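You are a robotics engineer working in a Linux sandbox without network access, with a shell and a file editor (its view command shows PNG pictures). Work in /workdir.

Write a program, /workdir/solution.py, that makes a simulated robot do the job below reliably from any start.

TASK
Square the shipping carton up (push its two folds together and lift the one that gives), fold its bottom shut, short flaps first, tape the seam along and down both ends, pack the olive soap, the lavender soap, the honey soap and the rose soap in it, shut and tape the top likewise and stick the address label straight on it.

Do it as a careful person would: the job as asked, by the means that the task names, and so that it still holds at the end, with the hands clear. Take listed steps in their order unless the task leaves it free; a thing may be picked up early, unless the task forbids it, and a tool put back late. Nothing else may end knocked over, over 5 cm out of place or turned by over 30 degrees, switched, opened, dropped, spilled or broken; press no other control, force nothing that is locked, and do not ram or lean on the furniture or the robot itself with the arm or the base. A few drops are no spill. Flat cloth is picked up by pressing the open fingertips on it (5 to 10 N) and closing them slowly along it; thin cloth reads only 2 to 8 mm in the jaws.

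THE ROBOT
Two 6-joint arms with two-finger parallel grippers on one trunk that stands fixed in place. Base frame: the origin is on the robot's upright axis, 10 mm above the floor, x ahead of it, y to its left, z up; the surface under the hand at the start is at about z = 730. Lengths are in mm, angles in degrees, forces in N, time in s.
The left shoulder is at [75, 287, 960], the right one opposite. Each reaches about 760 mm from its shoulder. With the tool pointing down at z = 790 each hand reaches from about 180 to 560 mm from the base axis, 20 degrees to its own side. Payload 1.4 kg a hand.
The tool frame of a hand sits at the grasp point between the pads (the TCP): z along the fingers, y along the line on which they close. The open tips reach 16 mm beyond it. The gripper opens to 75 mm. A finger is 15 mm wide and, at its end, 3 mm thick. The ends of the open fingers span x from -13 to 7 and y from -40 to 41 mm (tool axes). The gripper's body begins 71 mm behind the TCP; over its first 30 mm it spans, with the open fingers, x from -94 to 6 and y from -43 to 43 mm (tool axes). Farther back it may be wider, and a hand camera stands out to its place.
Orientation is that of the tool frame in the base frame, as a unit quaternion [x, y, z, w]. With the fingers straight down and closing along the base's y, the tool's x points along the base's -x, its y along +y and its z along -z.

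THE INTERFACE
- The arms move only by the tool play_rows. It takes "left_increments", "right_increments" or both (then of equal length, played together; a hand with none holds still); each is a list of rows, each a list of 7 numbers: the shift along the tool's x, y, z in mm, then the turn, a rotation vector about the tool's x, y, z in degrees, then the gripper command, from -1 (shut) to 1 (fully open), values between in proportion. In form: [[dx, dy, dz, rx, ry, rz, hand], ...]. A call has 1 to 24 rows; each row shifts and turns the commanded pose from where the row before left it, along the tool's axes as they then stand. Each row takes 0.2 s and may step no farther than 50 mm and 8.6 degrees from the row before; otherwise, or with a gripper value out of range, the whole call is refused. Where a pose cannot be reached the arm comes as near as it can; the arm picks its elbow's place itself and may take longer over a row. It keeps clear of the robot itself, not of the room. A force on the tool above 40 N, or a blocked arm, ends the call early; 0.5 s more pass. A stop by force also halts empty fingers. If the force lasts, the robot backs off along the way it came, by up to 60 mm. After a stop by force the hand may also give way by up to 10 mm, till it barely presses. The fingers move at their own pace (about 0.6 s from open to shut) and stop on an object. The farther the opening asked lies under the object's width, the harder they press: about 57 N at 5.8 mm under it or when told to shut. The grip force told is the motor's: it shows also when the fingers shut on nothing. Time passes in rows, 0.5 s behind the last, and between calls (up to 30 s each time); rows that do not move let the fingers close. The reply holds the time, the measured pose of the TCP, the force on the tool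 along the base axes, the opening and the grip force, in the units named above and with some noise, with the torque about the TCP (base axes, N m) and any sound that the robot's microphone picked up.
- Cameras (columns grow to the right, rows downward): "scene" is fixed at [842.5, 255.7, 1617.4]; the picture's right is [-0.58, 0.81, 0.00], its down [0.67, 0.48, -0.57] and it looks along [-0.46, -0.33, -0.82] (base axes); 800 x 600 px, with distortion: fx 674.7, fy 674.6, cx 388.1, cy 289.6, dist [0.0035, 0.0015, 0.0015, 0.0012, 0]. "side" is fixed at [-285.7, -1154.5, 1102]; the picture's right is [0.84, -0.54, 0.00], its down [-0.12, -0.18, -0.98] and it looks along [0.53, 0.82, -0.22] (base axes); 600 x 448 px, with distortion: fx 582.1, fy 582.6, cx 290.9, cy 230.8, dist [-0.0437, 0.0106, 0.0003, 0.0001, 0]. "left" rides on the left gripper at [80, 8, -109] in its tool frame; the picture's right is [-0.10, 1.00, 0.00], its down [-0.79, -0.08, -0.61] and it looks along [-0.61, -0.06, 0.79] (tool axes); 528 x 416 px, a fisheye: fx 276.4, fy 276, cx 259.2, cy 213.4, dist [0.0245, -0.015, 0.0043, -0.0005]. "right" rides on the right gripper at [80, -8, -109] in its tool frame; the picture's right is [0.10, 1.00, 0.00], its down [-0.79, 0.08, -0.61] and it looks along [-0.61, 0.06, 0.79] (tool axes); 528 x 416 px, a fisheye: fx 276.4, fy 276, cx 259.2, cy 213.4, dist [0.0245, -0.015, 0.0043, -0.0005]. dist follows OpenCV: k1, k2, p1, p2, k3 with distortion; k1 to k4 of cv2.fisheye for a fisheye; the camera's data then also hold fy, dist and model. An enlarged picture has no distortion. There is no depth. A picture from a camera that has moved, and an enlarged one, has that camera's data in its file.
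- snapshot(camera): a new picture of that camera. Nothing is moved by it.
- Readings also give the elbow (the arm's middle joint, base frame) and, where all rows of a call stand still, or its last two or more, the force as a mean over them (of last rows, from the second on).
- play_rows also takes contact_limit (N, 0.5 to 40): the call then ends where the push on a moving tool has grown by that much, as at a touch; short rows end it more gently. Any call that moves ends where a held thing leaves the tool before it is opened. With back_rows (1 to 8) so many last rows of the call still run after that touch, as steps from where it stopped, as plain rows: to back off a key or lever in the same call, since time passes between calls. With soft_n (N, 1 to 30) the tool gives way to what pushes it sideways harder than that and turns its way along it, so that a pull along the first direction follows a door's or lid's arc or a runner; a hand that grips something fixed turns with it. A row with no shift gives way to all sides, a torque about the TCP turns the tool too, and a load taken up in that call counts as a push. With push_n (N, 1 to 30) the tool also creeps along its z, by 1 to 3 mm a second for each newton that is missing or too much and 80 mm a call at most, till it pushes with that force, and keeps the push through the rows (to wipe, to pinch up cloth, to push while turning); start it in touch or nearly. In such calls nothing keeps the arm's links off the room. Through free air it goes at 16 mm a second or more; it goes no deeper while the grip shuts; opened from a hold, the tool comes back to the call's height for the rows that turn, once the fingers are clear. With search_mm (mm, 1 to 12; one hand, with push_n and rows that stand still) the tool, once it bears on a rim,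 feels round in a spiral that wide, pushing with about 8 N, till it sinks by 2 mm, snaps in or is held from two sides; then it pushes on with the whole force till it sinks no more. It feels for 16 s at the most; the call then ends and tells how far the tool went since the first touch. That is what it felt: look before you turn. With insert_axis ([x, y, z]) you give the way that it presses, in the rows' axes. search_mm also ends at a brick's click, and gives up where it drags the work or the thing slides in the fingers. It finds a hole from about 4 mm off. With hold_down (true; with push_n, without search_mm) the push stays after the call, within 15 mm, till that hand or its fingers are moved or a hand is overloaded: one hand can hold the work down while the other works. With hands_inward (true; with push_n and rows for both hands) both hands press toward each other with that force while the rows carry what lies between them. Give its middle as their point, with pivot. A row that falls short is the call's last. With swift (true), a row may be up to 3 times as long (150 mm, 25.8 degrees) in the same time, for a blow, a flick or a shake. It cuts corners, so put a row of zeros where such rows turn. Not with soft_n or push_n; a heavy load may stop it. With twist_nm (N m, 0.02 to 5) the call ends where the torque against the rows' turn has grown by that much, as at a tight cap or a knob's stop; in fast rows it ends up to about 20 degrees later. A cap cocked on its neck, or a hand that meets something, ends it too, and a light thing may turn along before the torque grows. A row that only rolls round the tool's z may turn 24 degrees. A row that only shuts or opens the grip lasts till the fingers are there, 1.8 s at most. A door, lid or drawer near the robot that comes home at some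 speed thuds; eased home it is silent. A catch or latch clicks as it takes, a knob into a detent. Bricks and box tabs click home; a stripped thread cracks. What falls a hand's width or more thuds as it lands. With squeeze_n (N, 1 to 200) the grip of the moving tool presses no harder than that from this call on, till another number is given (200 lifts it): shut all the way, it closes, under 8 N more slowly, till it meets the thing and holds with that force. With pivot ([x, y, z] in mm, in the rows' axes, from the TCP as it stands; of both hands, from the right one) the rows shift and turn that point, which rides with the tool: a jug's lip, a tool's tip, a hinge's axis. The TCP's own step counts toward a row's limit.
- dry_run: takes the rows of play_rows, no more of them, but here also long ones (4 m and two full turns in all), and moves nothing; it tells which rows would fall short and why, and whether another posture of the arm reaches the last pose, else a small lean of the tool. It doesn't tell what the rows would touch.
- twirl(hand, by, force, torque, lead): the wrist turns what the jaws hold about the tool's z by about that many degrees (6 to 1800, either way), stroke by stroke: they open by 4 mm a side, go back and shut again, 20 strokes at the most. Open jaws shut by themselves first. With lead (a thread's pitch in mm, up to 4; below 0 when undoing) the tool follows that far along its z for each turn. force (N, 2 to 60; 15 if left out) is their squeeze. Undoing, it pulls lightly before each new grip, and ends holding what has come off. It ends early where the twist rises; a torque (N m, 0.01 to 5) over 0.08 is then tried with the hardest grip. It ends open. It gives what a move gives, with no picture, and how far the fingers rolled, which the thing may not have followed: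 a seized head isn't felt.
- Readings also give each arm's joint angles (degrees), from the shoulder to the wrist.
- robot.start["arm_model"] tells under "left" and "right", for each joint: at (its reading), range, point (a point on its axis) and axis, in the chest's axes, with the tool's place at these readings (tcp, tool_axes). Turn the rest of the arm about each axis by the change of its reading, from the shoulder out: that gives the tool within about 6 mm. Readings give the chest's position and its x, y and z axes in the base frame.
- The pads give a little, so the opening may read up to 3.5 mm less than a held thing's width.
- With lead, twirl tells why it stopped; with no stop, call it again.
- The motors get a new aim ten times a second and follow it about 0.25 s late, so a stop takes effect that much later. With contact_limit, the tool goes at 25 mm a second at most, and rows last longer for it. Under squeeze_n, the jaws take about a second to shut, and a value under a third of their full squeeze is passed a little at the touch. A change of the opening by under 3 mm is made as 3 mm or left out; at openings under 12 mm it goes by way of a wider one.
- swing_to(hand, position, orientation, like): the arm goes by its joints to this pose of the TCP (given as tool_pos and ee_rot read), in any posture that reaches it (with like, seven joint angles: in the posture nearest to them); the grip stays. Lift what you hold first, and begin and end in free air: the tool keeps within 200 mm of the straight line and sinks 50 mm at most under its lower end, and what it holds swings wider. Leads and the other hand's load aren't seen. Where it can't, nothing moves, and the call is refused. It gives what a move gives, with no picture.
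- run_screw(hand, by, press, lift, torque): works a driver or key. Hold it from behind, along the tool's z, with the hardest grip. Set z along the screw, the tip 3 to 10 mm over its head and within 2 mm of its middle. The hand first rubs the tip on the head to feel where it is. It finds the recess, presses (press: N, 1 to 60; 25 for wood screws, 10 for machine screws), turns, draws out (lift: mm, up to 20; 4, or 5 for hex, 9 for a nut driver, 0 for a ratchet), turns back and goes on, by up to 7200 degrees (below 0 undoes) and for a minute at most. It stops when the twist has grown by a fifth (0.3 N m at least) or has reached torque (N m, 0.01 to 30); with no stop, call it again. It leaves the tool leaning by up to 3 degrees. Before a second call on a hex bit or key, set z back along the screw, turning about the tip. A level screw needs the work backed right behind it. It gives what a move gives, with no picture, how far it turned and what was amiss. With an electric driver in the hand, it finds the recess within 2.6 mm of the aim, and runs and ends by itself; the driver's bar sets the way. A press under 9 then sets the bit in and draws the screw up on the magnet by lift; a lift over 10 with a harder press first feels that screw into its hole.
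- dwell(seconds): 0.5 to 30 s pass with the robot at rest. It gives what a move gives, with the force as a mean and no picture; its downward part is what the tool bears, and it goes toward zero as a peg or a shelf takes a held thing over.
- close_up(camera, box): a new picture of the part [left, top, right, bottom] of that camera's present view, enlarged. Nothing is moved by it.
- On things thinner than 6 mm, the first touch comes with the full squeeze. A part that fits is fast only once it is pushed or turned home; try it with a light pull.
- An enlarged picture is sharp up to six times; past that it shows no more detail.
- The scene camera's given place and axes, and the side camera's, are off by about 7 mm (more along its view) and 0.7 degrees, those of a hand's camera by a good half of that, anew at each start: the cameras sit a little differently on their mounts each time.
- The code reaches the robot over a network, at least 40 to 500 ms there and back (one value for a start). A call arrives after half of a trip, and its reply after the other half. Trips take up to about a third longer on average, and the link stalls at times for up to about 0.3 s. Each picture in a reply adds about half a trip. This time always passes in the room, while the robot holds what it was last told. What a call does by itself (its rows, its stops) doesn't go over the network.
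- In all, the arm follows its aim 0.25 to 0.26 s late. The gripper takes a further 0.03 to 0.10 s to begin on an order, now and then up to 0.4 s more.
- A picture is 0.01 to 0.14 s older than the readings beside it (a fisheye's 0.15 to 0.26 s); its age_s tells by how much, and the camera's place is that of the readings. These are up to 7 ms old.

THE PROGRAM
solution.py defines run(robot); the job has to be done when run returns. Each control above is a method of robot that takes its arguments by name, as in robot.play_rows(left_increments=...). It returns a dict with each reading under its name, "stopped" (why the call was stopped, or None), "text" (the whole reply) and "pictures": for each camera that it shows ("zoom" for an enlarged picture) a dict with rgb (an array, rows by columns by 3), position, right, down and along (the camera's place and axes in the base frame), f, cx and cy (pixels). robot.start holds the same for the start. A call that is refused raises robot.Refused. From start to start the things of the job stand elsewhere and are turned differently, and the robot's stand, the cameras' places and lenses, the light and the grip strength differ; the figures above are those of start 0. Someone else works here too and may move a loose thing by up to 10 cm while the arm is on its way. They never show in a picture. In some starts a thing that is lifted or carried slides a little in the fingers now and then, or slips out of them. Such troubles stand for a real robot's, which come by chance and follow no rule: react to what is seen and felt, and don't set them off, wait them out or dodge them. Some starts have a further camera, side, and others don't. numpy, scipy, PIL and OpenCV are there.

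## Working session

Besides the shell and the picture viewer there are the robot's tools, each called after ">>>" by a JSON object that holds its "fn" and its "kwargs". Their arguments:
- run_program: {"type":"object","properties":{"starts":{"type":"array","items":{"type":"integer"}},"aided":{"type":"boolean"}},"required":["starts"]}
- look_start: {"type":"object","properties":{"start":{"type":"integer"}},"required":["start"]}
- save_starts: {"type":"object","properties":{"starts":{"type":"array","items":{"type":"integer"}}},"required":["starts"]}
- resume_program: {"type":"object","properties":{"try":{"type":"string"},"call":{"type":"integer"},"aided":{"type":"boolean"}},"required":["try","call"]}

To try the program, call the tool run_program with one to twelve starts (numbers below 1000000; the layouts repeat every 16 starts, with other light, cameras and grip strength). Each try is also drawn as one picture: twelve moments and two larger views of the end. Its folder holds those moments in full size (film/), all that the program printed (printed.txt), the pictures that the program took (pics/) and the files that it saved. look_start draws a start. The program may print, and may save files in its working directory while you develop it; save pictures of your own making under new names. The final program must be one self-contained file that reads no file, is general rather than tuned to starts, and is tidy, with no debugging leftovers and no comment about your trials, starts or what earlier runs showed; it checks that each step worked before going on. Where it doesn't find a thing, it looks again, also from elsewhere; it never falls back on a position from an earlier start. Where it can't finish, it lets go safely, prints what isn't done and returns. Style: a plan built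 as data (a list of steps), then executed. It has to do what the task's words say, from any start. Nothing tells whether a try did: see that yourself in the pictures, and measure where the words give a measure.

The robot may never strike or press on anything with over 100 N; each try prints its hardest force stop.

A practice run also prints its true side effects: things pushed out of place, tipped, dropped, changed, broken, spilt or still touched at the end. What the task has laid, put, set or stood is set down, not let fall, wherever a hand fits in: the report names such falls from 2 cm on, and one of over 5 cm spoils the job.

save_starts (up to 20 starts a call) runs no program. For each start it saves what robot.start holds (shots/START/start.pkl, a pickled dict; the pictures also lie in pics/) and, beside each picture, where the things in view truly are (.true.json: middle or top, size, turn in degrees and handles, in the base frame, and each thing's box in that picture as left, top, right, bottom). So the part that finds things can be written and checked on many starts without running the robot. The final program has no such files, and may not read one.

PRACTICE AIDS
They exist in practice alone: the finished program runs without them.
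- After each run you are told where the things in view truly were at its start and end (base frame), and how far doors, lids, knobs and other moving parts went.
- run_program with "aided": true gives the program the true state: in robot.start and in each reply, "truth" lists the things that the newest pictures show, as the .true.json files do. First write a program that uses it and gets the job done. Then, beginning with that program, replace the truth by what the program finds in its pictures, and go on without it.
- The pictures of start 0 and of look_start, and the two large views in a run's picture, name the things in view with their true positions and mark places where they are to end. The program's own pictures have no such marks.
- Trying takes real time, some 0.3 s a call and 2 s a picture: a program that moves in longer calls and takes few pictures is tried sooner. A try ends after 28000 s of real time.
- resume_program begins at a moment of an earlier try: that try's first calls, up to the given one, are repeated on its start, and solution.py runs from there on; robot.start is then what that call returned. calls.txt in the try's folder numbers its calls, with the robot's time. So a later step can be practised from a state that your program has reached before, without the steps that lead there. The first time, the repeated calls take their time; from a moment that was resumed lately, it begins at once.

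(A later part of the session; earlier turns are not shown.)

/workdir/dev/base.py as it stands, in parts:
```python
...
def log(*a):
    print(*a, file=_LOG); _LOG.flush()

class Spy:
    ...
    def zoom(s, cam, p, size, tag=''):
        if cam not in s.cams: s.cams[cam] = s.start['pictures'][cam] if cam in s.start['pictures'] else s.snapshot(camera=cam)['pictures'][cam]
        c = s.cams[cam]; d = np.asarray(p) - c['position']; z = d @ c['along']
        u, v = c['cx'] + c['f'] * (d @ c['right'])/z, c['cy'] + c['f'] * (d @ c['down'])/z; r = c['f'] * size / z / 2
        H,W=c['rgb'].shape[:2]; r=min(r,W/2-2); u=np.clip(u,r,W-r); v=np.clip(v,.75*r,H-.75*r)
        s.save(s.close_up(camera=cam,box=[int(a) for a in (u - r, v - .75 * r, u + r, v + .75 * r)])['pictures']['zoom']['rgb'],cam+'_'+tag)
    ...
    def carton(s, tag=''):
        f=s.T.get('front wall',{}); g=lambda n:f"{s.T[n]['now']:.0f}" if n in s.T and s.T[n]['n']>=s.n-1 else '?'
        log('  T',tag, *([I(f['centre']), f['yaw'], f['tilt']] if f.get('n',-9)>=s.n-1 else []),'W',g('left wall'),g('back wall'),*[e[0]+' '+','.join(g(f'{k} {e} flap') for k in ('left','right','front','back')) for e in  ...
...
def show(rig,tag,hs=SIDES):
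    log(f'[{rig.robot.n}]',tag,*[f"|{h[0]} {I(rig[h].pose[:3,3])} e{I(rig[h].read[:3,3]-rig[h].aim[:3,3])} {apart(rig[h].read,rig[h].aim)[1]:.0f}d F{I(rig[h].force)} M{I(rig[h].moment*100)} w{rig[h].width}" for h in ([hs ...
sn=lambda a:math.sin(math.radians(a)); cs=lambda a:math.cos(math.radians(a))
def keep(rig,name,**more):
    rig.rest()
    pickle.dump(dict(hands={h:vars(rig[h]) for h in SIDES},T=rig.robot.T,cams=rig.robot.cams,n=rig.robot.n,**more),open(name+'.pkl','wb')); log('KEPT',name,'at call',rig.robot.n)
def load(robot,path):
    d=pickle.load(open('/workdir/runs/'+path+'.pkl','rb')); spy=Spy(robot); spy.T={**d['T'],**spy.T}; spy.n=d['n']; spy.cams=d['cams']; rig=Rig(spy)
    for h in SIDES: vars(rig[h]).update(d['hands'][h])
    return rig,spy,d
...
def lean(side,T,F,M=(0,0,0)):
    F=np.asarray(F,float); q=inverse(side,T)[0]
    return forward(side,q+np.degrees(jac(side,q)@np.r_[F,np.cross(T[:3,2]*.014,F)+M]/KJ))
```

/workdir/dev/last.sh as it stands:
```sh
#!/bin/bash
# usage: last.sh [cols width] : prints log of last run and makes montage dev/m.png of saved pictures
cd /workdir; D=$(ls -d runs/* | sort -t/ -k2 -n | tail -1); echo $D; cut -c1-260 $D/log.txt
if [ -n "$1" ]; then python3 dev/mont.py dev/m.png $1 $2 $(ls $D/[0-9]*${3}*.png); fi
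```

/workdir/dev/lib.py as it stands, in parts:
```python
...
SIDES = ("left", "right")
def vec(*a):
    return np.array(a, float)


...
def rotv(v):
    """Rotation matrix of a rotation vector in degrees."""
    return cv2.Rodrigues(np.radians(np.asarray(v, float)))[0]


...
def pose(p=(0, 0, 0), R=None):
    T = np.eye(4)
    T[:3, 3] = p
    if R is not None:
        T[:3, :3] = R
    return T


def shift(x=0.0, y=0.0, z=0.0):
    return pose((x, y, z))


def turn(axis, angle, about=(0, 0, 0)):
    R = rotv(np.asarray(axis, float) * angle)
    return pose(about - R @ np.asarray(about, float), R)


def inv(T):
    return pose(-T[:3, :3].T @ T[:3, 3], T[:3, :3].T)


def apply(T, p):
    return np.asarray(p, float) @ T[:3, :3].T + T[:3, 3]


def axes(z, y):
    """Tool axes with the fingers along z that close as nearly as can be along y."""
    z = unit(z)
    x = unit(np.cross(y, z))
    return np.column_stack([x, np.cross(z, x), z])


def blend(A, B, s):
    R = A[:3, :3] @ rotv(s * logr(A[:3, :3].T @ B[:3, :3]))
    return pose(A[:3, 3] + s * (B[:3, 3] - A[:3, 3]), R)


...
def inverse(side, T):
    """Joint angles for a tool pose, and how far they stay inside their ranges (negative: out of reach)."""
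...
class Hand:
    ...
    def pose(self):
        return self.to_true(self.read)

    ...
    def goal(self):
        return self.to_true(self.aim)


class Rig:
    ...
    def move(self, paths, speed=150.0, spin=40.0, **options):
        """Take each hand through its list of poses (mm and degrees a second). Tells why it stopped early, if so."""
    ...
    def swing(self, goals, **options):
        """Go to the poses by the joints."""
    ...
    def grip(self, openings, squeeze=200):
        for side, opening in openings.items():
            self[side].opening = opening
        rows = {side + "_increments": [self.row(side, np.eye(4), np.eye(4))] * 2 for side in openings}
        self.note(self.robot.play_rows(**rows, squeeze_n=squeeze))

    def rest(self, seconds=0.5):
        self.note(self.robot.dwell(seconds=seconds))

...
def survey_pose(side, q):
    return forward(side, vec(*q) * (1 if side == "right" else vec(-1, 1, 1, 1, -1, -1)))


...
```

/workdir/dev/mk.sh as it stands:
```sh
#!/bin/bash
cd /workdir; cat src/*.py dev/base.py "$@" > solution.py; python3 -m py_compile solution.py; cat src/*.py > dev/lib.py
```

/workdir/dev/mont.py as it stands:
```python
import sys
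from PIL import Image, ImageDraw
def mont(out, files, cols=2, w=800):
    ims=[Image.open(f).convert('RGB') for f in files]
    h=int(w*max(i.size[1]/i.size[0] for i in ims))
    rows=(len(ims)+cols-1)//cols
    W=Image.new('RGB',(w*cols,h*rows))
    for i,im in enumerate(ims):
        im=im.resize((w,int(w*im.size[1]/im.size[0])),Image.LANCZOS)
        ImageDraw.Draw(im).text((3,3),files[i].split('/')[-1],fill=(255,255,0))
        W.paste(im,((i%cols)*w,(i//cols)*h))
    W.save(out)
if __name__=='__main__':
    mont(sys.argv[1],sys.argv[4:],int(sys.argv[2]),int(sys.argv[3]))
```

```bash
cd /workdir && cat >> dev/base.py <<'EOF'
def tip(p,Rm,t=(0,0,16)): return pose(p,Rm)@pose(-vec(*t))
def margin(h,path): return min(inverse(h,T)[1] for T in path)
def one(h,M,half,pitch,q5,flip):
    u,w=M[:3,0],M[:3,1]; d=w*sn(pitch)+Z*cs(pitch); s=1 if h=='left' else -1
    z=d*cs(q5)+s*u*sn(q5); x=flip*(s*u*cs(q5)-d*sn(q5))
    return tip(M[:3,3]-s*u*half,axes(z,np.cross(z,x)),(4*flip,0,15))
def roll(rig,M,half,h0,h1,f=10,lift=165,opening=65,dx=0):
    spy=rig.robot; u=M[:3,0]; sg={'left':1,'right':-1}; mid=M[:3,3]+Z*120
    opt={h:max((margin(h,[one(h,shift(0,0,z)@M,half,p+dp,q5,fl) for z,dp in ((h0,0),(lift,45),(h1,90))]),p,q5,fl) for p in range(115,140,5) for q5,fl in ((45,1),(55,1),(65,1),(68,-1))) for h in SIDES}; log(opt)
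    at=lambda z,dp,g:{h:one(h,shift(dx*dp/90,0,z)@M,half+g,opt[h][1]+dp,*opt[h][2:]) for h in SIDES}
    for h in SIDES: rig[h].opening=opening
    rig.swing(at(h0+120,30,50)); rig.move(at(h0+40,0,25)); rig.move(at(h0,0,12)); rig.rest(); show(rig,'pre')
    press=lambda P:{h:lean(h,T,u*sg[h]*f) for h,T in P.items()}
    rig.move(press(at(h0,0,0)),speed=30); rig.rest(); show(rig,'sq'); spy.zoom('side',mid,600); spy.carton(); p0=0
    for h,p in [(h0+30,0),(lift,45),(h1+25,90),(h1-1,90)]:
        steps=[press(at(a,b,0)) for a,b in np.linspace((h0,p0),(h,p),7)[1:]]; h0,p0=h,p
        rig.move({k:[s[k] for s in steps] for k in SIDES},speed=80,spin=25); rig.rest(); show(rig,f'h{h}p{p}'); spy.zoom('side',mid,600); spy.carton()
    rig.move(at(h1,90,25),speed=50); rig.rest(); spy.zoom('side',mid,600); spy.carton()
    rig.move(at(h1+130,60,60))
EOF
cat > dev/exp.py <<'EOF'

def run(robot):
    rig,spy,d=load(robot,'013_start7/open'); L,R=rig['left'],rig['right']
    rig.move({'left':[shift(-30,0,40)@L.goal,shift(-30,100,230)@L.goal],'right':shift(0,-250,30)@R.goal})
    roll(rig,pose((410,-71,733),rotv(Z*-87)),114,99,121)
    keep(rig,'up')
EOF
dev/mk.sh dev/exp.py
```

```text
(no output)
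```

>>> {"fn": "resume_program", "kwargs": {"try": "013_start7", "call": 177, "aided": true}}

```text
start 7: the program ran to its end; ended at 321 s after 25 calls; force stops 0; side effects: none; picture: runs/015_start7/film.png
truly, at the start (base frame, mm): shipping carton middle [412.0, -76.0, 735.0], turned -89.0 degrees; olive soap middle [323.0, 152.0, 750.0], turned 177.0 degrees; shipping carton inside top [372.0, -76.0, 812.0], turned -89.0 degrees; lavender soap middle [348.0, 287.0, 750.0], turned -26.0 degrees; honey soap middle [444.0, 115.0, 750.0], turned -3.0 degrees; rose soap middle [493.0, 283.0, 750.0], turned -161.0 degrees; address label middle [551.0, 151.0, 808.0], turned -89.0 degrees; shipping carton left bottom flap middle [331.0, -42.0, 742.0], turned to 0.0 degrees (shut 90.0, open 0.0); shipping carton front bottom flap middle [328.0, -77.0, 735.0], turned to 0.0 degrees (shut 90.0, open 0.0); shipping carton left wall middle [411.0, -41.0, 742.0], turned to 2.0 degrees (shut 90.0, open 0.0); shipping carton back bottom flap middle [330.0, -227.0, 744.0], turned to 0.0 degrees (shut 90.0, open 0.0); shipping carton left top flap middle [491.0, -39.0, 742.0], turned to 0.0 degrees (shut 90.0, open 0.0); label feeder middle [589.0, 152.0, 771.0], turned -89.0 degrees; shipping carton back wall middle [414.0, -226.0, 744.0], turned to 178.0 degrees (shut 90.0, open 0.0); shipping carton front top flap middle [496.0, -74.0, 735.0], turned to 0.0 degrees (shut 90.0, open 0.0); shipping carton right bottom flap middle [335.0, -262.0, 738.0], turned to -0.0 degrees (shut 90.0, open 0.0)
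truly, at the end (base frame, mm): shipping carton middle [375.0, -79.0, 735.0], turned -84.0 degrees; olive soap middle [323.0, 152.0, 750.0], turned 177.0 degrees; shipping carton inside top [335.0, -83.0, 812.0], turned -84.0 degrees; lavender soap middle [348.0, 287.0, 750.0], turned -26.0 degrees; honey soap middle [444.0, 115.0, 750.0], turned -3.0 degrees; rose soap middle [493.0, 283.0, 750.0], turned -161.0 degrees; address label middle [551.0, 151.0, 808.0], turned -89.0 degrees; shipping carton back wall middle [377.0, -105.0, 886.0], turned to 100.2 degrees (shut 90.0, open 0.0); shipping carton right wall middle [387.0, -203.0, 811.0], turned to 79.8 degrees (shut 90.0, open 0.0); shipping carton back top flap middle [461.0, -96.0, 886.0], turned to 1.4 degrees (shut 90.0, open 0.0); shipping carton right top flap middle [467.0, -196.0, 810.0], turned to -1.2 degrees (shut 90.0, open 0.0); shipping carton left wall middle [364.0, 19.0, 811.0], turned to 79.8 degrees (shut 90.0, open 0.0); shipping carton back bottom flap middle [294.0, -114.0, 886.0], turned to 0.1 degrees (shut 90.0, open 0.0); shipping carton right bottom flap middle [308.0, -211.0, 810.0], turned to -0.0 degrees (shut 90.0, open 0.0); shipping carton left bottom flap middle [285.0, 11.0, 811.0], turned to 0.0 degrees (shut 90.0, open 0.0); label feeder middle [589.0, 152.0, 771.0], turned -89.0 degrees
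truly, parts that move: shipping carton left bottom flap turns from 90 (shut) to 0 (open) degrees: 0 at the start, 0 to 0 on the way, 0 at the end; shipping carton front bottom flap turns from 90 (shut) to 0 (open) degrees: 0 at the start, 0 to 0 on the way, -0 at the end; shipping carton left wall turns from 90 (shut) to 0 (open) degrees: 2 at the start, 2 to 112.5 on the way, 79.8 at the end; shipping carton back bottom flap turns from 90 (shut) to 0 (open) degrees: 0 at the start, 0 to 0.1 on the way, 0.1 at the end; shipping carton left top flap turns from 90 (shut) to 0 (open) degrees: 0 at the start, 0 to 1.2 on the way, 1.1 at the end; shipping carton back wall turns from 90 (shut) to 0 (open) degrees: 178 at the start, 67.5 to 178 on the way, 100.2 at the end; shipping carton front top flap turns from 90 (shut) to 0 (open) degrees: 0 at the start, 0 to 0 on the way, 0 at the end; shipping carton right bottom flap turns from 90 (shut) to 0 (open) degrees: -0 at the start, -0 to -0 on the way, -0 at the end
```

```bash
cd /workdir && dev/last.sh 3 380
```

```text
runs/015_start7
{'left': (np.float64(13.38084074640932), 135, 68, -1), 'right': (np.float64(8.573910024988052), 115, 55, 1)}
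[182] pre |l 400,69,832 e-1,-1,-2 1d F-1,1,2 M0,4,-3 w64.4 |r 410,-212,835 e-2,0,1 1d F0,-1,1 M1,3,-1 w65.2
[184] sq |l 395,52,839 e4,11,-11 4d F-3,15,0 M17,6,-32 w64.8 |r 408,-200,835 e9,-8,-4 4d F1,-15,3 M-13,18,11 w65.2
  T  393,-66,735 -87.0 0 W 90 90 b 0,-0,?,0 t 1,-0,?,-1
[187] h129p0 |l 396,54,865 e6,12,-14 5d F-1,11,-3 M7,-11,-15 w64.8 |r 410,-200,862 e11,-8,-7 5d F3,-11,-2 M3,-1,-9 w65.2
  T  394,-66,761 -87.0 0 W 90 90 b 0,-0,?,0 t 1,-0,?,-1
[190] h165p45 |l 402,46,915 e1,2,-1 0d F-2,2,0 M-3,-3,-5 w64.4 |r 407,-191,912 e-1,-1,-2 1d F-1,-1,0 M-1,0,6 w65.2
  T  385,-76,770 -89.0 19 W 112 68 b 0,-0,?,0 t 1,-0,?,-1
[193] h146p90 |l 407,52,888 e0,4,-5 2d F-4,3,0 M4,-14,2 w64.4 |r 429,-188,907 e7,1,13 5d F0,-3,8 M1,-31,-8 w64.8
  T  380,-75,757 -87.0 11 W 103 77 b 0,-0,?,0 t 1,-0,?,7
[196] h120p90 |l 402,53,862 e-6,6,-4 4d F-4,10,1 M-18,-9,-30 w64.8 |r 434,-187,902 e12,3,33 10d F0,-8,19 M-13,-52,-15 w64.4
  T  377,-78,746 -85.0 6 W 98 82 b 0,-0,?,0 t 1,1,?,3
  T  375,-79,739 -84.0 5 W 84 96 b 0,-0,?,0 t 1,1,?,4
KEPT up at call 202
```

View /workdir/dev/m.png

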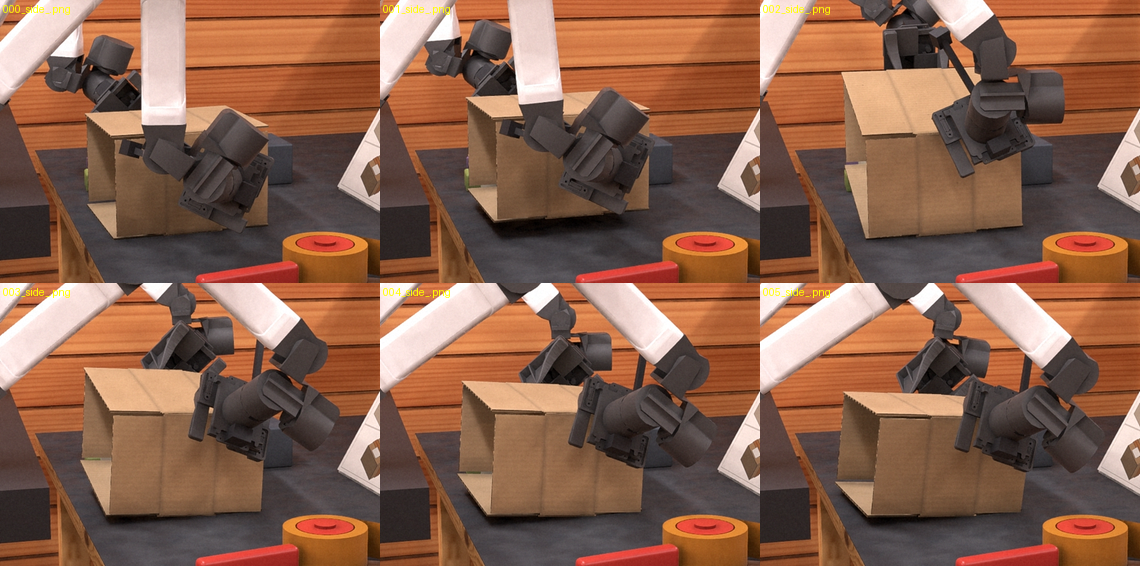

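```bash
cd /workdir && python3 - <<'EOF'
s=open('dev/base.py').read()
s=s[:s.index('def roll(rig')]+'''def axle(rig,M,half,h0,hs,f=7):
    spy=rig.robot; u=M[:3,0]; sg={'left':1,'right':-1}; mid=M[:3,3]+Z*120
    opt={h:max((int(margin(h,[one(h,shift(0,0,z)@M,half,p,q5,fl) for z in (h0,max(hs))])),p,q5,fl) for p in range(120,190,10) for q5,fl in ((50,1),(60,1))) for h in SIDES}; log(opt)
    at=lambda z,g:{h:one(h,shift(0,0,z)@M,half+g,*opt[h][1:]) for h in SIDES}
    for h in SIDES: rig[h].opening=0
    rig.swing(at(h0+120,50)); rig.move(at(h0+40,25)); rig.move(at(h0,12)); rig.rest(); show(rig,'pre')
    press=lambda P:{h:lean(h,T,u*sg[h]*f) for h,T in P.items()}
    rig.move(at(h0,-1),speed=30)
    rig.move(press(at(h0,0)),speed=30); rig.rest(); show(rig,'sq'); spy.zoom('side',mid,600); spy.carton()
    for h in hs:
        rig.move(press(at(h,0)),speed=50); rig.rest(1); show(rig,f'h{h}'); spy.zoom('side',mid,600); spy.carton()
    rig.move(at(h,0),speed=30); rig.move(at(h,25),speed=50); rig.rest(); spy.zoom('side',mid,600); spy.carton()
    rig.move(at(h+130,60))
'''
open('dev/base.py','w').write(s)
EOF
cat > dev/exp.py <<'EOF'

def run(robot):
    rig,spy,d=load(robot,'013_start7/open'); L,R=rig['left'],rig['right']
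    rig.move({'left':[shift(-30,0,40)@L.goal,shift(-30,100,230)@L.goal],'right':shift(0,-250,30)@R.goal})
    axle(rig,pose((410,-70,733),rotv(Z*-87))@shift(0,-35,0),114,79,[120,165,190,156])
    keep(rig,'up')
EOF
dev/mk.sh dev/exp.py
```

```text
(no output)
```

>>> {"fn": "resume_program", "kwargs": {"try": "013_start7", "call": 177, "aided": true}}

```text
start 7: the program ran to its end; ended at 324 s after 27 calls; force stops 0; side effects: none; picture: runs/016_start7/film.png
truly, at the start (base frame, mm): shipping carton middle [412.0, -76.0, 735.0], turned -89.0 degrees; olive soap middle [323.0, 152.0, 750.0], turned 177.0 degrees; shipping carton inside top [372.0, -76.0, 812.0], turned -89.0 degrees; lavender soap middle [348.0, 287.0, 750.0], turned -26.0 degrees; honey soap middle [444.0, 115.0, 750.0], turned -3.0 degrees; rose soap middle [493.0, 283.0, 750.0], turned -161.0 degrees; address label middle [551.0, 151.0, 808.0], turned -89.0 degrees; shipping carton left bottom flap middle [331.0, -42.0, 742.0], turned to 0.0 degrees (shut 90.0, open 0.0); shipping carton front bottom flap middle [328.0, -77.0, 735.0], turned to 0.0 degrees (shut 90.0, open 0.0); shipping carton left wall middle [411.0, -41.0, 742.0], turned to 2.0 degrees (shut 90.0, open 0.0); shipping carton back bottom flap middle [330.0, -227.0, 744.0], turned to 0.0 degrees (shut 90.0, open 0.0); shipping carton left top flap middle [491.0, -39.0, 742.0], turned to 0.0 degrees (shut 90.0, open 0.0); label feeder middle [589.0, 152.0, 771.0], turned -89.0 degrees; shipping carton back wall middle [414.0, -226.0, 744.0], turned to 178.0 degrees (shut 90.0, open 0.0); shipping carton front top flap middle [496.0, -74.0, 735.0], turned to 0.0 degrees (shut 90.0, open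 0.0); shipping carton right bottom flap middle [335.0, -262.0, 738.0], turned to -0.0 degrees (shut 90.0, open 0.0)
truly, at the end (base frame, mm): shipping carton middle [422.0, -24.0, 735.0], turned -88.0 degrees; olive soap middle [323.0, 152.0, 750.0], turned 177.0 degrees; shipping carton inside top [382.0, -25.0, 812.0], turned -88.0 degrees; lavender soap middle [348.0, 287.0, 750.0], turned -26.0 degrees; honey soap middle [444.0, 118.0, 750.0], turned 0.0 degrees; rose soap middle [493.0, 283.0, 750.0], turned -161.0 degrees; address label middle [551.0, 151.0, 808.0], turned -89.0 degrees; shipping carton left bottom flap middle [338.0, 67.0, 810.0], turned to 0.1 degrees (shut 90.0, open 0.0); shipping carton left wall middle [418.0, 70.0, 810.0], turned to 75.5 degrees (shut 90.0, open 0.0); shipping carton back bottom flap middle [339.0, -64.0, 884.0], turned to 0.1 degrees (shut 90.0, open 0.0); shipping carton right wall middle [426.0, -154.0, 809.0], turned to 75.5 degrees (shut 90.0, open 0.0); shipping carton right bottom flap middle [346.0, -157.0, 809.0], turned to -0.0 degrees (shut 90.0, open 0.0); shipping carton back wall middle [423.0, -61.0, 884.0], turned to 104.5 degrees (shut 90.0, open 0.0); shipping carton right top flap middle [506.0, -151.0, 809.0], turned to -0.0 degrees (shut 90.0, open 0.0); shipping carton back top flap middle [507.0, -58.0, 885.0], turned to -0.8 degrees (shut 90.0, open 0.0); shipping carton front bottom flap middle [338.0, -27.0, 736.0], turned to 0.8 degrees (shut 90.0, open 0.0)
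truly, parts that move: shipping carton left bottom flap turns from 90 (shut) to 0 (open) degrees: 0 at the start, 0 to 0.1 on the way, 0.1 at the end; shipping carton front bottom flap turns from 90 (shut) to 0 (open) degrees: 0 at the start, 0 to 0.8 on the way, 0.8 at the end; shipping carton left wall turns from 90 (shut) to 0 (open) degrees: 2 at the start, 2 to 85.3 on the way, 75.5 at the end; shipping carton back bottom flap turns from 90 (shut) to 0 (open) degrees: 0 at the start, 0 to 0.1 on the way, 0.1 at the end; shipping carton left top flap turns from 90 (shut) to 0 (open) degrees: 0 at the start, 0 to 1.2 on the way, 1.2 at the end; shipping carton back wall turns from 90 (shut) to 0 (open) degrees: 178 at the start, 94.7 to 178 on the way, 104.5 at the end; shipping carton front top flap turns from 90 (shut) to 0 (open) degrees: 0 at the start, 0 to 0 on the way, 0 at the end; shipping carton right bottom flap turns from 90 (shut) to 0 (open) degrees: -0 at the start, -0 to -0 on the way, -0 at the end
```

```bash
cd /workdir && dev/last.sh 3 380
```

```text
runs/016_start7
{'left': (10, 130, 50, 1), 'right': (37, 170, 50, 1)}
[182] pre |l 361,66,815 e-1,-2,-1 1d F0,0,2 M-1,2,-3 w0.0 |r 380,-213,817 e-1,-1,-1 1d F-1,0,1 M0,0,3 w0.0
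[185] sq |l 358,49,824 e2,1,-2 0d F0,2,-1 M2,2,3 w0.0 |r 376,-196,822 e0,-3,-6 2d F0,-1,0 M-7,0,2 w0.0
  T  415,-40,748 -84.0 7 W 66 114 b 0,-0,1,0 t 1,-0,?,?
[188] h120 |l 359,48,867 e3,0,0 0d F1,1,-2 M4,-3,3 w0.0 |r 375,-195,861 e-2,-3,-9 2d F0,-2,-2 M-5,-2,-2 w0.0
  T  414,-32,750 -85.0 8 W 66 114 b 0,-0,1,0 t 1,-0,?,?
[191] h165 |l 357,48,912 e1,1,0 0d F0,0,-2 M-1,-3,1 w0.0 |r 374,-193,909 e-3,-1,-5 1d F0,0,-2 M-5,0,-3 w0.0
  T  422,-24,735 -88.0 0 W 76 104 b 0,-0,?,0 t 1,-0,?,-1
[194] h190 |l 356,48,936 e0,0,-1 0d F0,0,-2 M-4,-8,2 w0.0 |r 374,-193,934 e-3,-1,-5 1d F1,0,-1 M-10,-2,-3 w0.0
  T  422,-24,735 -88.0 0 W 76 104 b 0,-0,?,0 t 1,-0,?,-1
[197] h156 |l 356,48,901 e1,1,-2 0d F0,0,2 M-1,1,6 w0.0 |r 375,-194,902 e-2,-2,-3 1d F0,0,1 M-5,2,-2 w0.0
  T  422,-24,735 -88.0 0 W 76 104 b 0,-0,?,0 t 1,-0,?,-1
  T  422,-24,735 -88.0 0 W 76 104 b 0,-0,1,0 t 1,-0,?,?
KEPT up at call 204
```

View /workdir/dev/m.png

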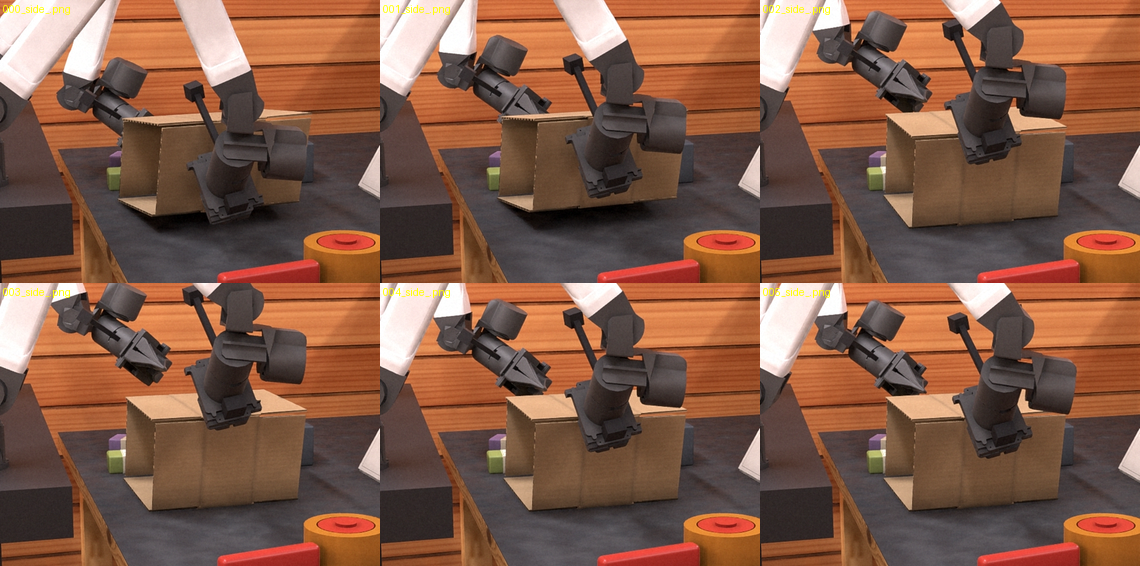

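```bash
cd /workdir
cat > dev/exp.py <<'EOF'

def run(robot):
    rig,spy,d=load(robot,'013_start7/open'); L,R=rig['left'],rig['right']
    C=pose((410,-70,733),rotv(Z*-87)); u=C[:3,0]; w=C[:3,1]; mid=apply(C,(0,0,140))
    def see(t,h='left'): rig.rest(); show(rig,t,h); spy.zoom('side',mid,600); spy.carton()
    rig.move({'left':[shift(-30,0,40)@L.goal,shift(-50,0,150)@L.goal],'right':shift(0,-250,30)@R.goal})
    G=lambda t:axes(w*sn(t)-Z*cs(t),w)
    edge=lambda a,dy=0:apply(C,(0,121+dy-242*cs(a)+156*sn(a),242*sn(a)+156*cs(a)))
    L.opening=45
    log(inverse('left',tip(edge(0),G(65),(-8,0,40))),inverse('left',tip(edge(90,-200),G(0),(-8,0,-10))))
    rig.swing({'left':tip(edge(0),G(65),(-8,0,40))}); see('pre')
    rig.move({'left':tip(edge(0),G(65),(-8,-12,-12))},speed=60); see('in')
    rig.move({'left':tip(edge(10),G(65),(-8,-20,-12))},speed=60); see('hook')
    for o in (30,15,0):
        L.opening=o; rig.move({'left':tip(edge(20-o/4.5),G(65),(-8,-max(0,o/2-2),-12))},speed=60)
    see('shut')
    for A in ([30,40,50,60],[70,80,90]):
        rig.move({'left':[tip(edge(a,-200*(a-20)/70),G(90-a),(-8,0,-12)) for a in A]},speed=100); see('a')
    keep(rig,'held')
    rig.grip({'left':30}); rig.move({'left':shift(0,0,45)@L.goal}); see('free')
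    keep(rig,'up')
EOF
dev/mk.sh dev/exp.py
```

```text
(no output)
```

>>> {"fn": "resume_program", "kwargs": {"try": "013_start7", "call": 177, "aided": true}}

```text
start 7: the program ran to its end; ended at 316 s after 27 calls; force stops 0; side effects: none; picture: runs/017_start7/film.png
truly, at the start (base frame, mm): shipping carton middle [412.0, -76.0, 735.0], turned -89.0 degrees; olive soap middle [323.0, 152.0, 750.0], turned 177.0 degrees; shipping carton inside top [372.0, -76.0, 812.0], turned -89.0 degrees; lavender soap middle [348.0, 287.0, 750.0], turned -26.0 degrees; honey soap middle [444.0, 115.0, 750.0], turned -3.0 degrees; rose soap middle [493.0, 283.0, 750.0], turned -161.0 degrees; address label middle [551.0, 151.0, 808.0], turned -89.0 degrees; shipping carton left bottom flap middle [331.0, -42.0, 742.0], turned to 0.0 degrees (shut 90.0, open 0.0); shipping carton front bottom flap middle [328.0, -77.0, 735.0], turned to 0.0 degrees (shut 90.0, open 0.0); shipping carton left wall middle [411.0, -41.0, 742.0], turned to 2.0 degrees (shut 90.0, open 0.0); shipping carton back bottom flap middle [330.0, -227.0, 744.0], turned to 0.0 degrees (shut 90.0, open 0.0); shipping carton left top flap middle [491.0, -39.0, 742.0], turned to 0.0 degrees (shut 90.0, open 0.0); label feeder middle [589.0, 152.0, 771.0], turned -89.0 degrees; shipping carton back wall middle [414.0, -226.0, 744.0], turned to 178.0 degrees (shut 90.0, open 0.0); shipping carton front top flap middle [496.0, -74.0, 735.0], turned to 0.0 degrees (shut 90.0, open 0.0); shipping carton right bottom flap middle [335.0, -262.0, 738.0], turned to -0.0 degrees (shut 90.0, open 0.0)
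truly, at the end (base frame, mm): shipping carton middle [317.0, -71.0, 855.0], turned -84.0 degrees; olive soap middle [323.0, 152.0, 750.0], turned 177.0 degrees; shipping carton inside top [393.0, -63.0, 894.0], turned -84.0 degrees; lavender soap middle [348.0, 287.0, 750.0], turned -26.0 degrees; honey soap middle [444.0, 115.0, 750.0], turned -3.0 degrees; rose soap middle [493.0, 283.0, 750.0], turned -161.0 degrees; address label middle [551.0, 151.0, 808.0], turned -89.0 degrees; shipping carton back bottom flap middle [468.0, -49.0, 939.0], turned to 0.7 degrees (shut 90.0, open 0.0); shipping carton back wall middle [469.0, -49.0, 855.0], turned to 87.6 degrees (shut 90.0, open 0.0); shipping carton left bottom flap middle [381.0, 51.0, 935.0], turned to 0.0 degrees (shut 90.0, open 0.0); shipping carton right bottom flap middle [404.0, -172.0, 935.0], turned to -0.0 degrees (shut 90.0, open 0.0); shipping carton left wall middle [381.0, 51.0, 855.0], turned to 92.4 degrees (shut 90.0, open 0.0); shipping carton front bottom flap middle [317.0, -71.0, 939.0], turned to -0.0 degrees (shut 90.0, open 0.0); shipping carton right wall middle [405.0, -171.0, 855.0], turned to 92.4 degrees (shut 90.0, open 0.0); shipping carton back top flap middle [469.0, -49.0, 771.0], turned to 0.6 degrees (shut 90.0, open 0.0); shipping carton left top flap middle [382.0, 50.0, 775.0], turned to 1.2 degrees (shut 90.0, open 0.0)
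truly, parts that move: shipping carton left bottom flap turns from 90 (shut) to 0 (open) degrees: 0 at the start, 0 to 0 on the way, 0 at the end; shipping carton front bottom flap turns from 90 (shut) to 0 (open) degrees: 0 at the start, 0 to 0 on the way, -0 at the end; shipping carton left wall turns from 90 (shut) to 0 (open) degrees: 2 at the start, 2 to 95.7 on the way, 92.4 at the end; shipping carton back bottom flap turns from 90 (shut) to 0 (open) degrees: 0 at the start, -2.6 to 14.1 on the way, 0.7 at the end; shipping carton left top flap turns from 90 (shut) to 0 (open) degrees: 0 at the start, 0 to 1.3 on the way, 1.2 at the end; shipping carton back wall turns from 90 (shut) to 0 (open) degrees: 178 at the start, 84.3 to 178 on the way, 87.6 at the end; shipping carton front top flap turns from 90 (shut) to 0 (open) degrees: 0 at the start, 0 to 0 on the way, 0 at the end; shipping carton right bottom flap turns from 90 (shut) to 0 (open) degrees: -0 at the start, -0 to -0 on the way, -0 at the end
```

```bash
cd /workdir && dev/last.sh 4 340
```

```text
runs/017_start7
(array([-84. ,  40.1,  90. ,  43.5,  64.8,   7.1]), np.float64(23.167469393998743)) (array([-43.1,  66.6,  13.8,  99.6,   0. ,  43.9]), -110.18987955162834)
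[180] pre |l 251,-71,906 e-1,-1,0 1d F1,3,0 M-1,1,-1 w44.6
  T  394,-61,735 -88.0 0 W 84 96 b 0,-0,-0,0 t ?,-0,?,-1
[183] in |l 304,-66,895 e-1,2,0 0d F0,-2,-1 M4,-1,1 w44.6
  T  394,-61,735 -88.0 0 W 84 96 b 0,-0,-0,0 t 1,?,?,-1
[186] hook |l 337,-64,939 e-1,1,-2 0d F0,0,-1 M-2,-4,-1 w44.6
  T  396,-60,757 -88.0 11 W 84 96 b 0,-0,-0,-0 t 1,?,?,-1
[191] shut |l 366,-62,956 e-1,2,-1 0d F0,0,-1 M9,-10,-1 w2.5
  T  395,-61,778 -88.0 22 W 83 97 b 0,-0,-0,-2 t 1,?,?,-1
[194] a |l 430,-52,999 e-2,1,-4 1d F2,-3,0 M1,-1,3 w2.5
  T  350,-61,843 -87.0 59 W 83 97 b 0,-0,-0,-1 t ?,-0,?,-1
[197] a |l 471,-36,941 e15,-5,19 6d F-3,-2,17 M61,21,3 w2.9
  T  336,-78,862 -87.0 90 W 96 84 b 0,-0,-0,14 t 1,?,?,3
KEPT held at call 199
[202] free |l 458,-31,961 e0,-1,1 1d F-1,1,0 M3,-2,0 w29.5
  T  317,-71,855 -84.0 90 W 92 88 b 0,-0,-0,1 t 1,?,?,1
KEPT up at call 204
```

View /workdir/dev/m.png

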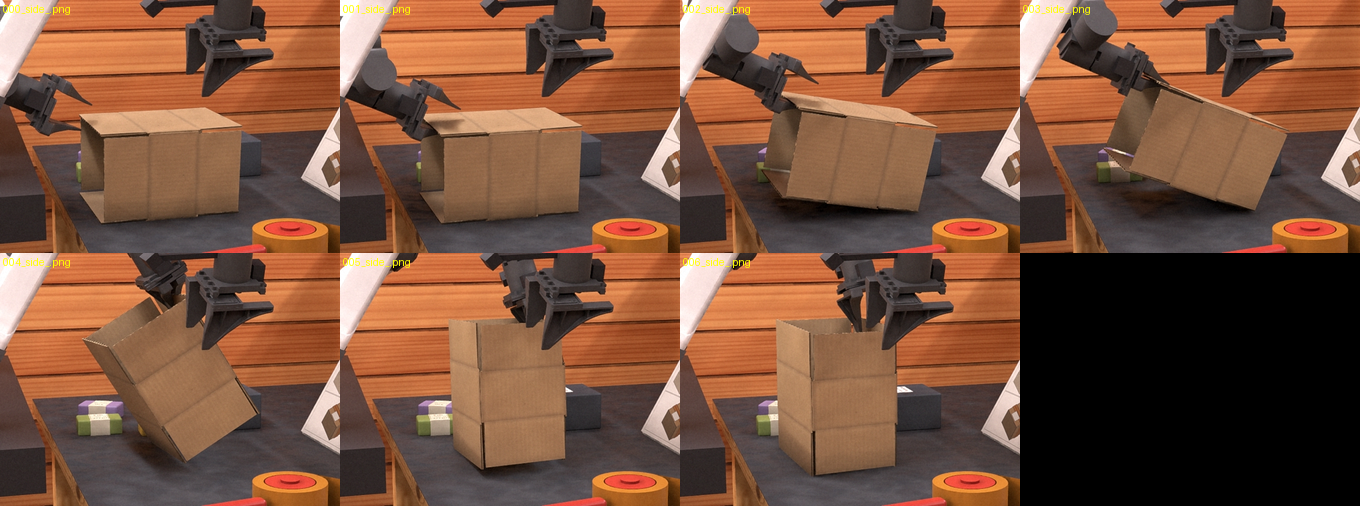

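```bash
cd /workdir
cat > dev/exp.py <<'EOF'

def run(robot):
    rig,spy,d=load(robot,'017_start7/up'); L,R=rig['left'],rig['right']
    B=pose((393,-60,733),rotv(Z*-84)); u=B[:3,0]; w=B[:3,1]; mid=apply(B,(0,0,180))
    def see(t,h=SIDES): rig.rest(); show(rig,t,h); spy.zoom('scene',mid,450); spy.carton()
    sg={'left':-1,'right':1}
    def at(h,a,r=60,off=7):
        s=sg[h]; z=-s*u*sn(30)-Z*cs(30)
        return tip(apply(B,(s*(110-r*sn(a)+off*cs(a)),0,162.5+r*cs(a)+off*sn(a))),axes(z,np.cross(z,s*u)))
    for h in SIDES: log([int(margin(h,[at(h,a)])) for a in (-15,45,90,140)])
    rig.move({'left':shift(-60,60,40)@L.goal}); L.opening=R.opening=0
    rig.swing({h:shift(0,0,40)@at(h,-15) for h in SIDES}); rig.move({h:at(h,-15) for h in SIDES})
    for A in (range(-10,51,10),range(60,101,10),(110,120,125),(130,140)):
        rig.move({h:[at(h,a) for a in A] for h in SIDES},speed=50); see(A[-1])
    rig.move({h:shift(0,0,150)@at(h,140) for h in SIDES}); see('free')
    keep(rig,'short')
EOF
dev/mk.sh dev/exp.py
```

```text
(no output)
```

>>> {"fn": "resume_program", "kwargs": {"try": "017_start7", "call": 204, "aided": true}}

```text
start 7: the program ran to its end; ended at 344 s after 20 calls; force stops 0; side effects: none; picture: runs/018_start7/film.png
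truly, at the start (base frame, mm): shipping carton middle [412.0, -76.0, 735.0], turned -89.0 degrees; olive soap middle [323.0, 152.0, 750.0], turned 177.0 degrees; shipping carton inside top [372.0, -76.0, 812.0], turned -89.0 degrees; lavender soap middle [348.0, 287.0, 750.0], turned -26.0 degrees; honey soap middle [444.0, 115.0, 750.0], turned -3.0 degrees; rose soap middle [493.0, 283.0, 750.0], turned -161.0 degrees; address label middle [551.0, 151.0, 808.0], turned -89.0 degrees; shipping carton left bottom flap middle [331.0, -42.0, 742.0], turned to 0.0 degrees (shut 90.0, open 0.0); shipping carton front bottom flap middle [328.0, -77.0, 735.0], turned to 0.0 degrees (shut 90.0, open 0.0); shipping carton left wall middle [411.0, -41.0, 742.0], turned to 2.0 degrees (shut 90.0, open 0.0); shipping carton back bottom flap middle [330.0, -227.0, 744.0], turned to 0.0 degrees (shut 90.0, open 0.0); shipping carton left top flap middle [491.0, -39.0, 742.0], turned to 0.0 degrees (shut 90.0, open 0.0); label feeder middle [589.0, 152.0, 771.0], turned -89.0 degrees; shipping carton back wall middle [414.0, -226.0, 744.0], turned to 178.0 degrees (shut 90.0, open 0.0); shipping carton front top flap middle [496.0, -74.0, 735.0], turned to 0.0 degrees (shut 90.0, open 0.0); shipping carton right bottom flap middle [335.0, -262.0, 738.0], turned to -0.0 degrees (shut 90.0, open 0.0)
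truly, at the end (base frame, mm): shipping carton middle [277.0, 14.0, 855.0], turned -76.0 degrees; shipping carton inside top [352.0, 33.0, 894.0], turned -76.0 degrees; honey soap middle [464.0, 137.0, 750.0], turned -26.0 degrees; rose soap middle [493.0, 283.0, 750.0], turned -161.0 degrees; address label middle [551.0, 151.0, 808.0], turned -89.0 degrees; shipping carton back bottom flap middle [429.0, 33.0, 938.0], turned to 1.0 degrees (shut 90.0, open 0.0); shipping carton right bottom flap middle [379.0, -82.0, 935.0], turned to 4.4 degrees (shut 90.0, open 0.0); shipping carton left bottom flap middle [330.0, 110.0, 927.0], turned to 35.8 degrees (shut 90.0, open 0.0); shipping carton front bottom flap middle [276.0, 14.0, 939.0], turned to -2.2 degrees (shut 90.0, open 0.0); shipping carton back wall middle [429.0, 33.0, 855.0], turned to 97.2 degrees (shut 90.0, open 0.0); shipping carton right wall middle [380.0, -85.0, 855.0], turned to 82.8 degrees (shut 90.0, open 0.0); shipping carton left wall middle [327.0, 132.0, 855.0], turned to 82.8 degrees (shut 90.0, open 0.0); shipping carton right top flap middle [379.0, -85.0, 775.0], turned to 0.4 degrees (shut 90.0, open 0.0); shipping carton back top flap middle [425.0, 32.0, 771.0], turned to 6.6 degrees (shut 90.0, open 0.0); shipping carton front top flap middle [276.0, 14.0, 771.0], turned to -0.9 degrees (shut 90.0, open 0.0); shipping carton left top flap middle [327.0, 132.0, 775.0], turned to 0.9 degrees (shut 90.0, open 0.0)
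truly, parts that move: shipping carton left bottom flap turns from 90 (shut) to 0 (open) degrees: 0 at the start, 0 to 56.5 on the way, 35.8 at the end; shipping carton front bottom flap turns from 90 (shut) to 0 (open) degrees: 0 at the start, -4.7 to 0 on the way, -2.2 at the end; shipping carton left wall turns from 90 (shut) to 0 (open) degrees: 2 at the start, 2 to 95.7 on the way, 82.8 at the end; shipping carton back bottom flap turns from 90 (shut) to 0 (open) degrees: 0 at the start, -2.6 to 14.1 on the way, 1 at the end; shipping carton left top flap turns from 90 (shut) to 0 (open) degrees: 0 at the start, 0 to 1.3 on the way, 0.9 at the end; shipping carton back wall turns from 90 (shut) to 0 (open) degrees: 178 at the start, 84.3 to 178 on the way, 97.2 at the end; shipping carton front top flap turns from 90 (shut) to 0 (open) degrees: 0 at the start, -0.9 to 0 on the way, -0.9 at the end; shipping carton right bottom flap turns from 90 (shut) to 0 (open) degrees: -0 at the start, -0 to 16.1 on the way, 4.4 at the end
```

```bash
cd /workdir && dev/last.sh 3 400
```

```text
runs/018_start7
[33, 36, 44, 54]
[14, 22, 32, 41]
[209] 50 |l 385,21,954 e0,4,1 1d F-2,4,2 M-5,-4,-3 w0.0 |r 400,-147,950 e0,-10,-3 4d F1,-5,2 M1,1,1 w0.0
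  T  278,-45,855 -75.0 90 W 84 96 b 56,14,-5,1 t ?,0,?,0
[213] 100 |l 391,-1,912 e5,1,7 1d F0,3,14 M25,-28,11 w0.0 |r 401,-118,906 e2,0,0 1d F1,-1,4 M10,4,-3 w0.0
  T  266,7,855 -78.0 90 W 84 96 b 36,11,-1,-1 t ?,0,?,2
[216] 125 |l 410,0,902 e24,-5,21 7d F-3,7,25 M61,-26,8 w0.0 |r 402,-121,883 e2,4,3 1d F2,-2,6 M43,34,-1 w0.0
  T  283,13,855 -78.0 91 W 83 97 b 36,16,-2,1 t ?,0,?,14
[219] 140 |l 424,1,897 e40,-13,29 12d F-1,6,28 M70,-23,5 w0.0 |r 402,-132,868 e1,2,1 1d F0,-2,3 M29,10,-8 w0.0
  T  293,15,857 -78.0 93 W 83 97 b 36,15,-2,1 t ?,0,?,18
[222] free |l 386,14,1018 e1,1,0 1d F-2,1,-1 M-1,-4,2 w0.0 |r 401,-132,1017 e0,1,0 1d F-2,-1,-2 M-5,-2,1 w0.0
  T  277,14,855 -76.0 90 W 83 97 b 36,4,-2,1 t ?,0,?,7
KEPT short at call 224
```

View /workdir/dev/m.png

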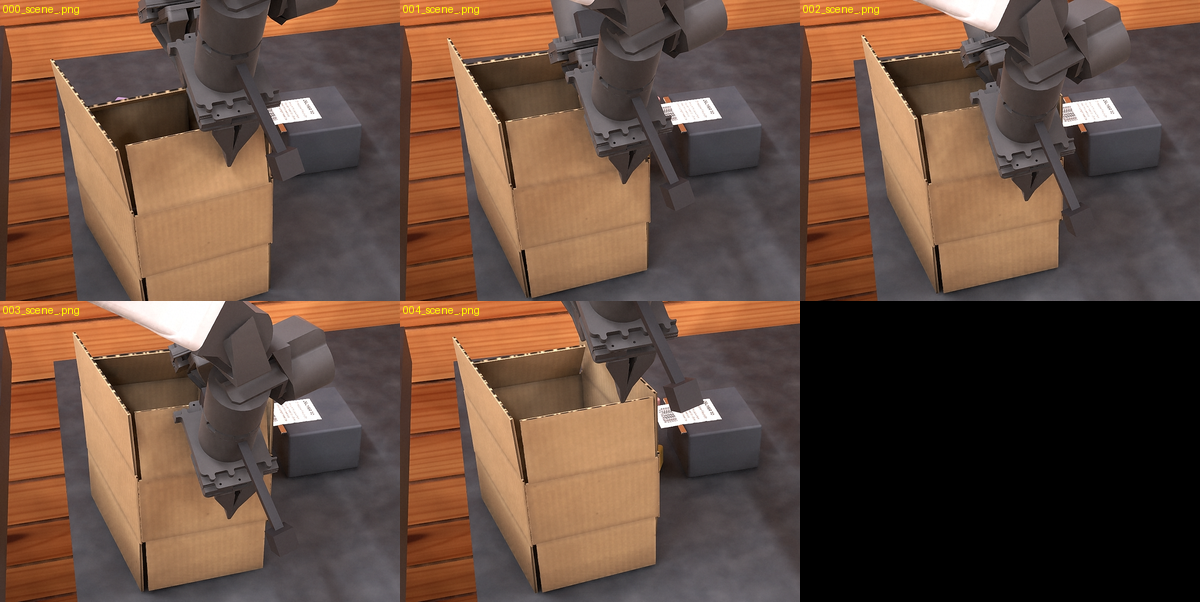

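```bash
cd /workdir
cat >> dev/base.py <<'EOF'
def best(h,cands):
    c=max(cands,key=lambda P:min(25,margin(h,P))); m=margin(h,c)
    if m<8: log('   margin',h,int(m))
    return c
def tilted(R0,tx,ty): return R0@rotv((tx,0,0))@rotv((0,ty,0))
def flapframe(B,k,H):
    """origin at hinge middle, x inward, z up. k: 0 right(+x),1 +y,2 left,3 -y"""
    return B@turn(Z,180+90*k)@shift(-(75 if k%2 else 110),0,H-(0 if k%2 else 4))
def ready(rig,*hs): rig.swing({h:survey_pose(h,(0,-10,110,65,0,0)) for h in hs})
def pinch_cands(F,ys=(0,)):
    return [[tip(apply(F,(-2,y,75)),tilted(axes(-Z,s*F[:3,0]),0,t),(-6,0,d)) for d in (45,-10)] for t in (0,15,-15,30,-30,45,-45) for s in (1,-1) for y in ys if t<35]
def pinch(rig,h,P):
    rig[h].opening=40; rig.swing({h:P[0]}); rig.move({h:P[1]},speed=80); rig.grip({h:0})
def unpinch(rig,h):
    rig.grip({h:30}); rig.move({h:rig[h].goal@shift(0,0,-50)})
def fold_cands(F,end,y=0,r=58):
    out=[]
    for t in (25,35,15):
      for side in (0,15,-15,30,-30):
        z=F[:3,0]*sn(t)-Z*cs(t); Rm=rotv(F[:3,0]*side)@axes(z,np.cross(z,-F[:3,0]))
        P=[tip(apply(F,(r*sn(a)-7*cs(a),y,r*cs(a)+7*sn(a))),Rm) for a in np.linspace(-15,end,13)]
        out.append([shift(0,0,50)@P[0]]+P)
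    return out
def fold(rig,h,P,opening=0):
    rig[h].opening=opening; rig.swing({h:P[0]}); rig.move({h:P[1:]},speed=60)
def box_frame(spy,zt=733):
    f=spy.T['front wall']; c=(vec(*spy.T['left wall']['centre'])+spy.T['right wall']['centre'])/2
    return pose((c[0],c[1],zt),rotv(Z*f['yaw']))
EOF
cat > dev/exp.py <<'EOF'

def run(robot):
    rig,spy,d=load(robot,'017_start7/up'); L,R=rig['left'],rig['right']
    B=pose((393,-60,733),rotv(Z*-84)); u=B[:3,0]; w=B[:3,1]; mid=apply(B,(30,0,180)); H=166.5
    def see(t,h=SIDES): rig.rest(); show(rig,t,h); spy.zoom('scene',mid,450); spy.carton()
    rig.move({'left':shift(-30,30,40)@L.pose})
    pinch(rig,'left',best('left',pinch_cands(flapframe(B,2,H))))
    fold(rig,'right',best('right',fold_cands(flapframe(B,0,H),114))); see('f1')
    rig.move({'right':shift(0,-30,130)@R.goal})
    pinch(rig,'right',best('right',pinch_cands(flapframe(B,1,H),(30,)))); unpinch(rig,'left'); see('swap')
    fold(rig,'left',best('left',fold_cands(flapframe(B,2,H),114))); see('f2')
    rig.move({'left':shift(0,30,130)@L.goal}); ready(rig,'left'); see('free')
    B2=pose((430,-110,733),rotv(Z*-180)); g=inv(B)@R.goal
    P=[shift(0,0,3*(s<1))@blend(B,B2,s)@g for s in np.linspace(0,1,10)]; log(margin('right',P))
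    rig.move({'right':P},speed=80); see('yaw')
    keep(rig,'short')
    fold(rig,'left',best('left',fold_cands(flapframe(B2,3,H),92))); T=L.goal
    rig.move({'left':lean('left',T,-Z*8)},speed=30); see('l1')
    unpinch(rig,'right')
    fold(rig,'right',best('right',fold_cands(flapframe(B2,1,H),60,y=70))); see('l2')
    keep(rig,'long')
EOF
dev/mk.sh dev/exp.py
```

```text
(no output)
```

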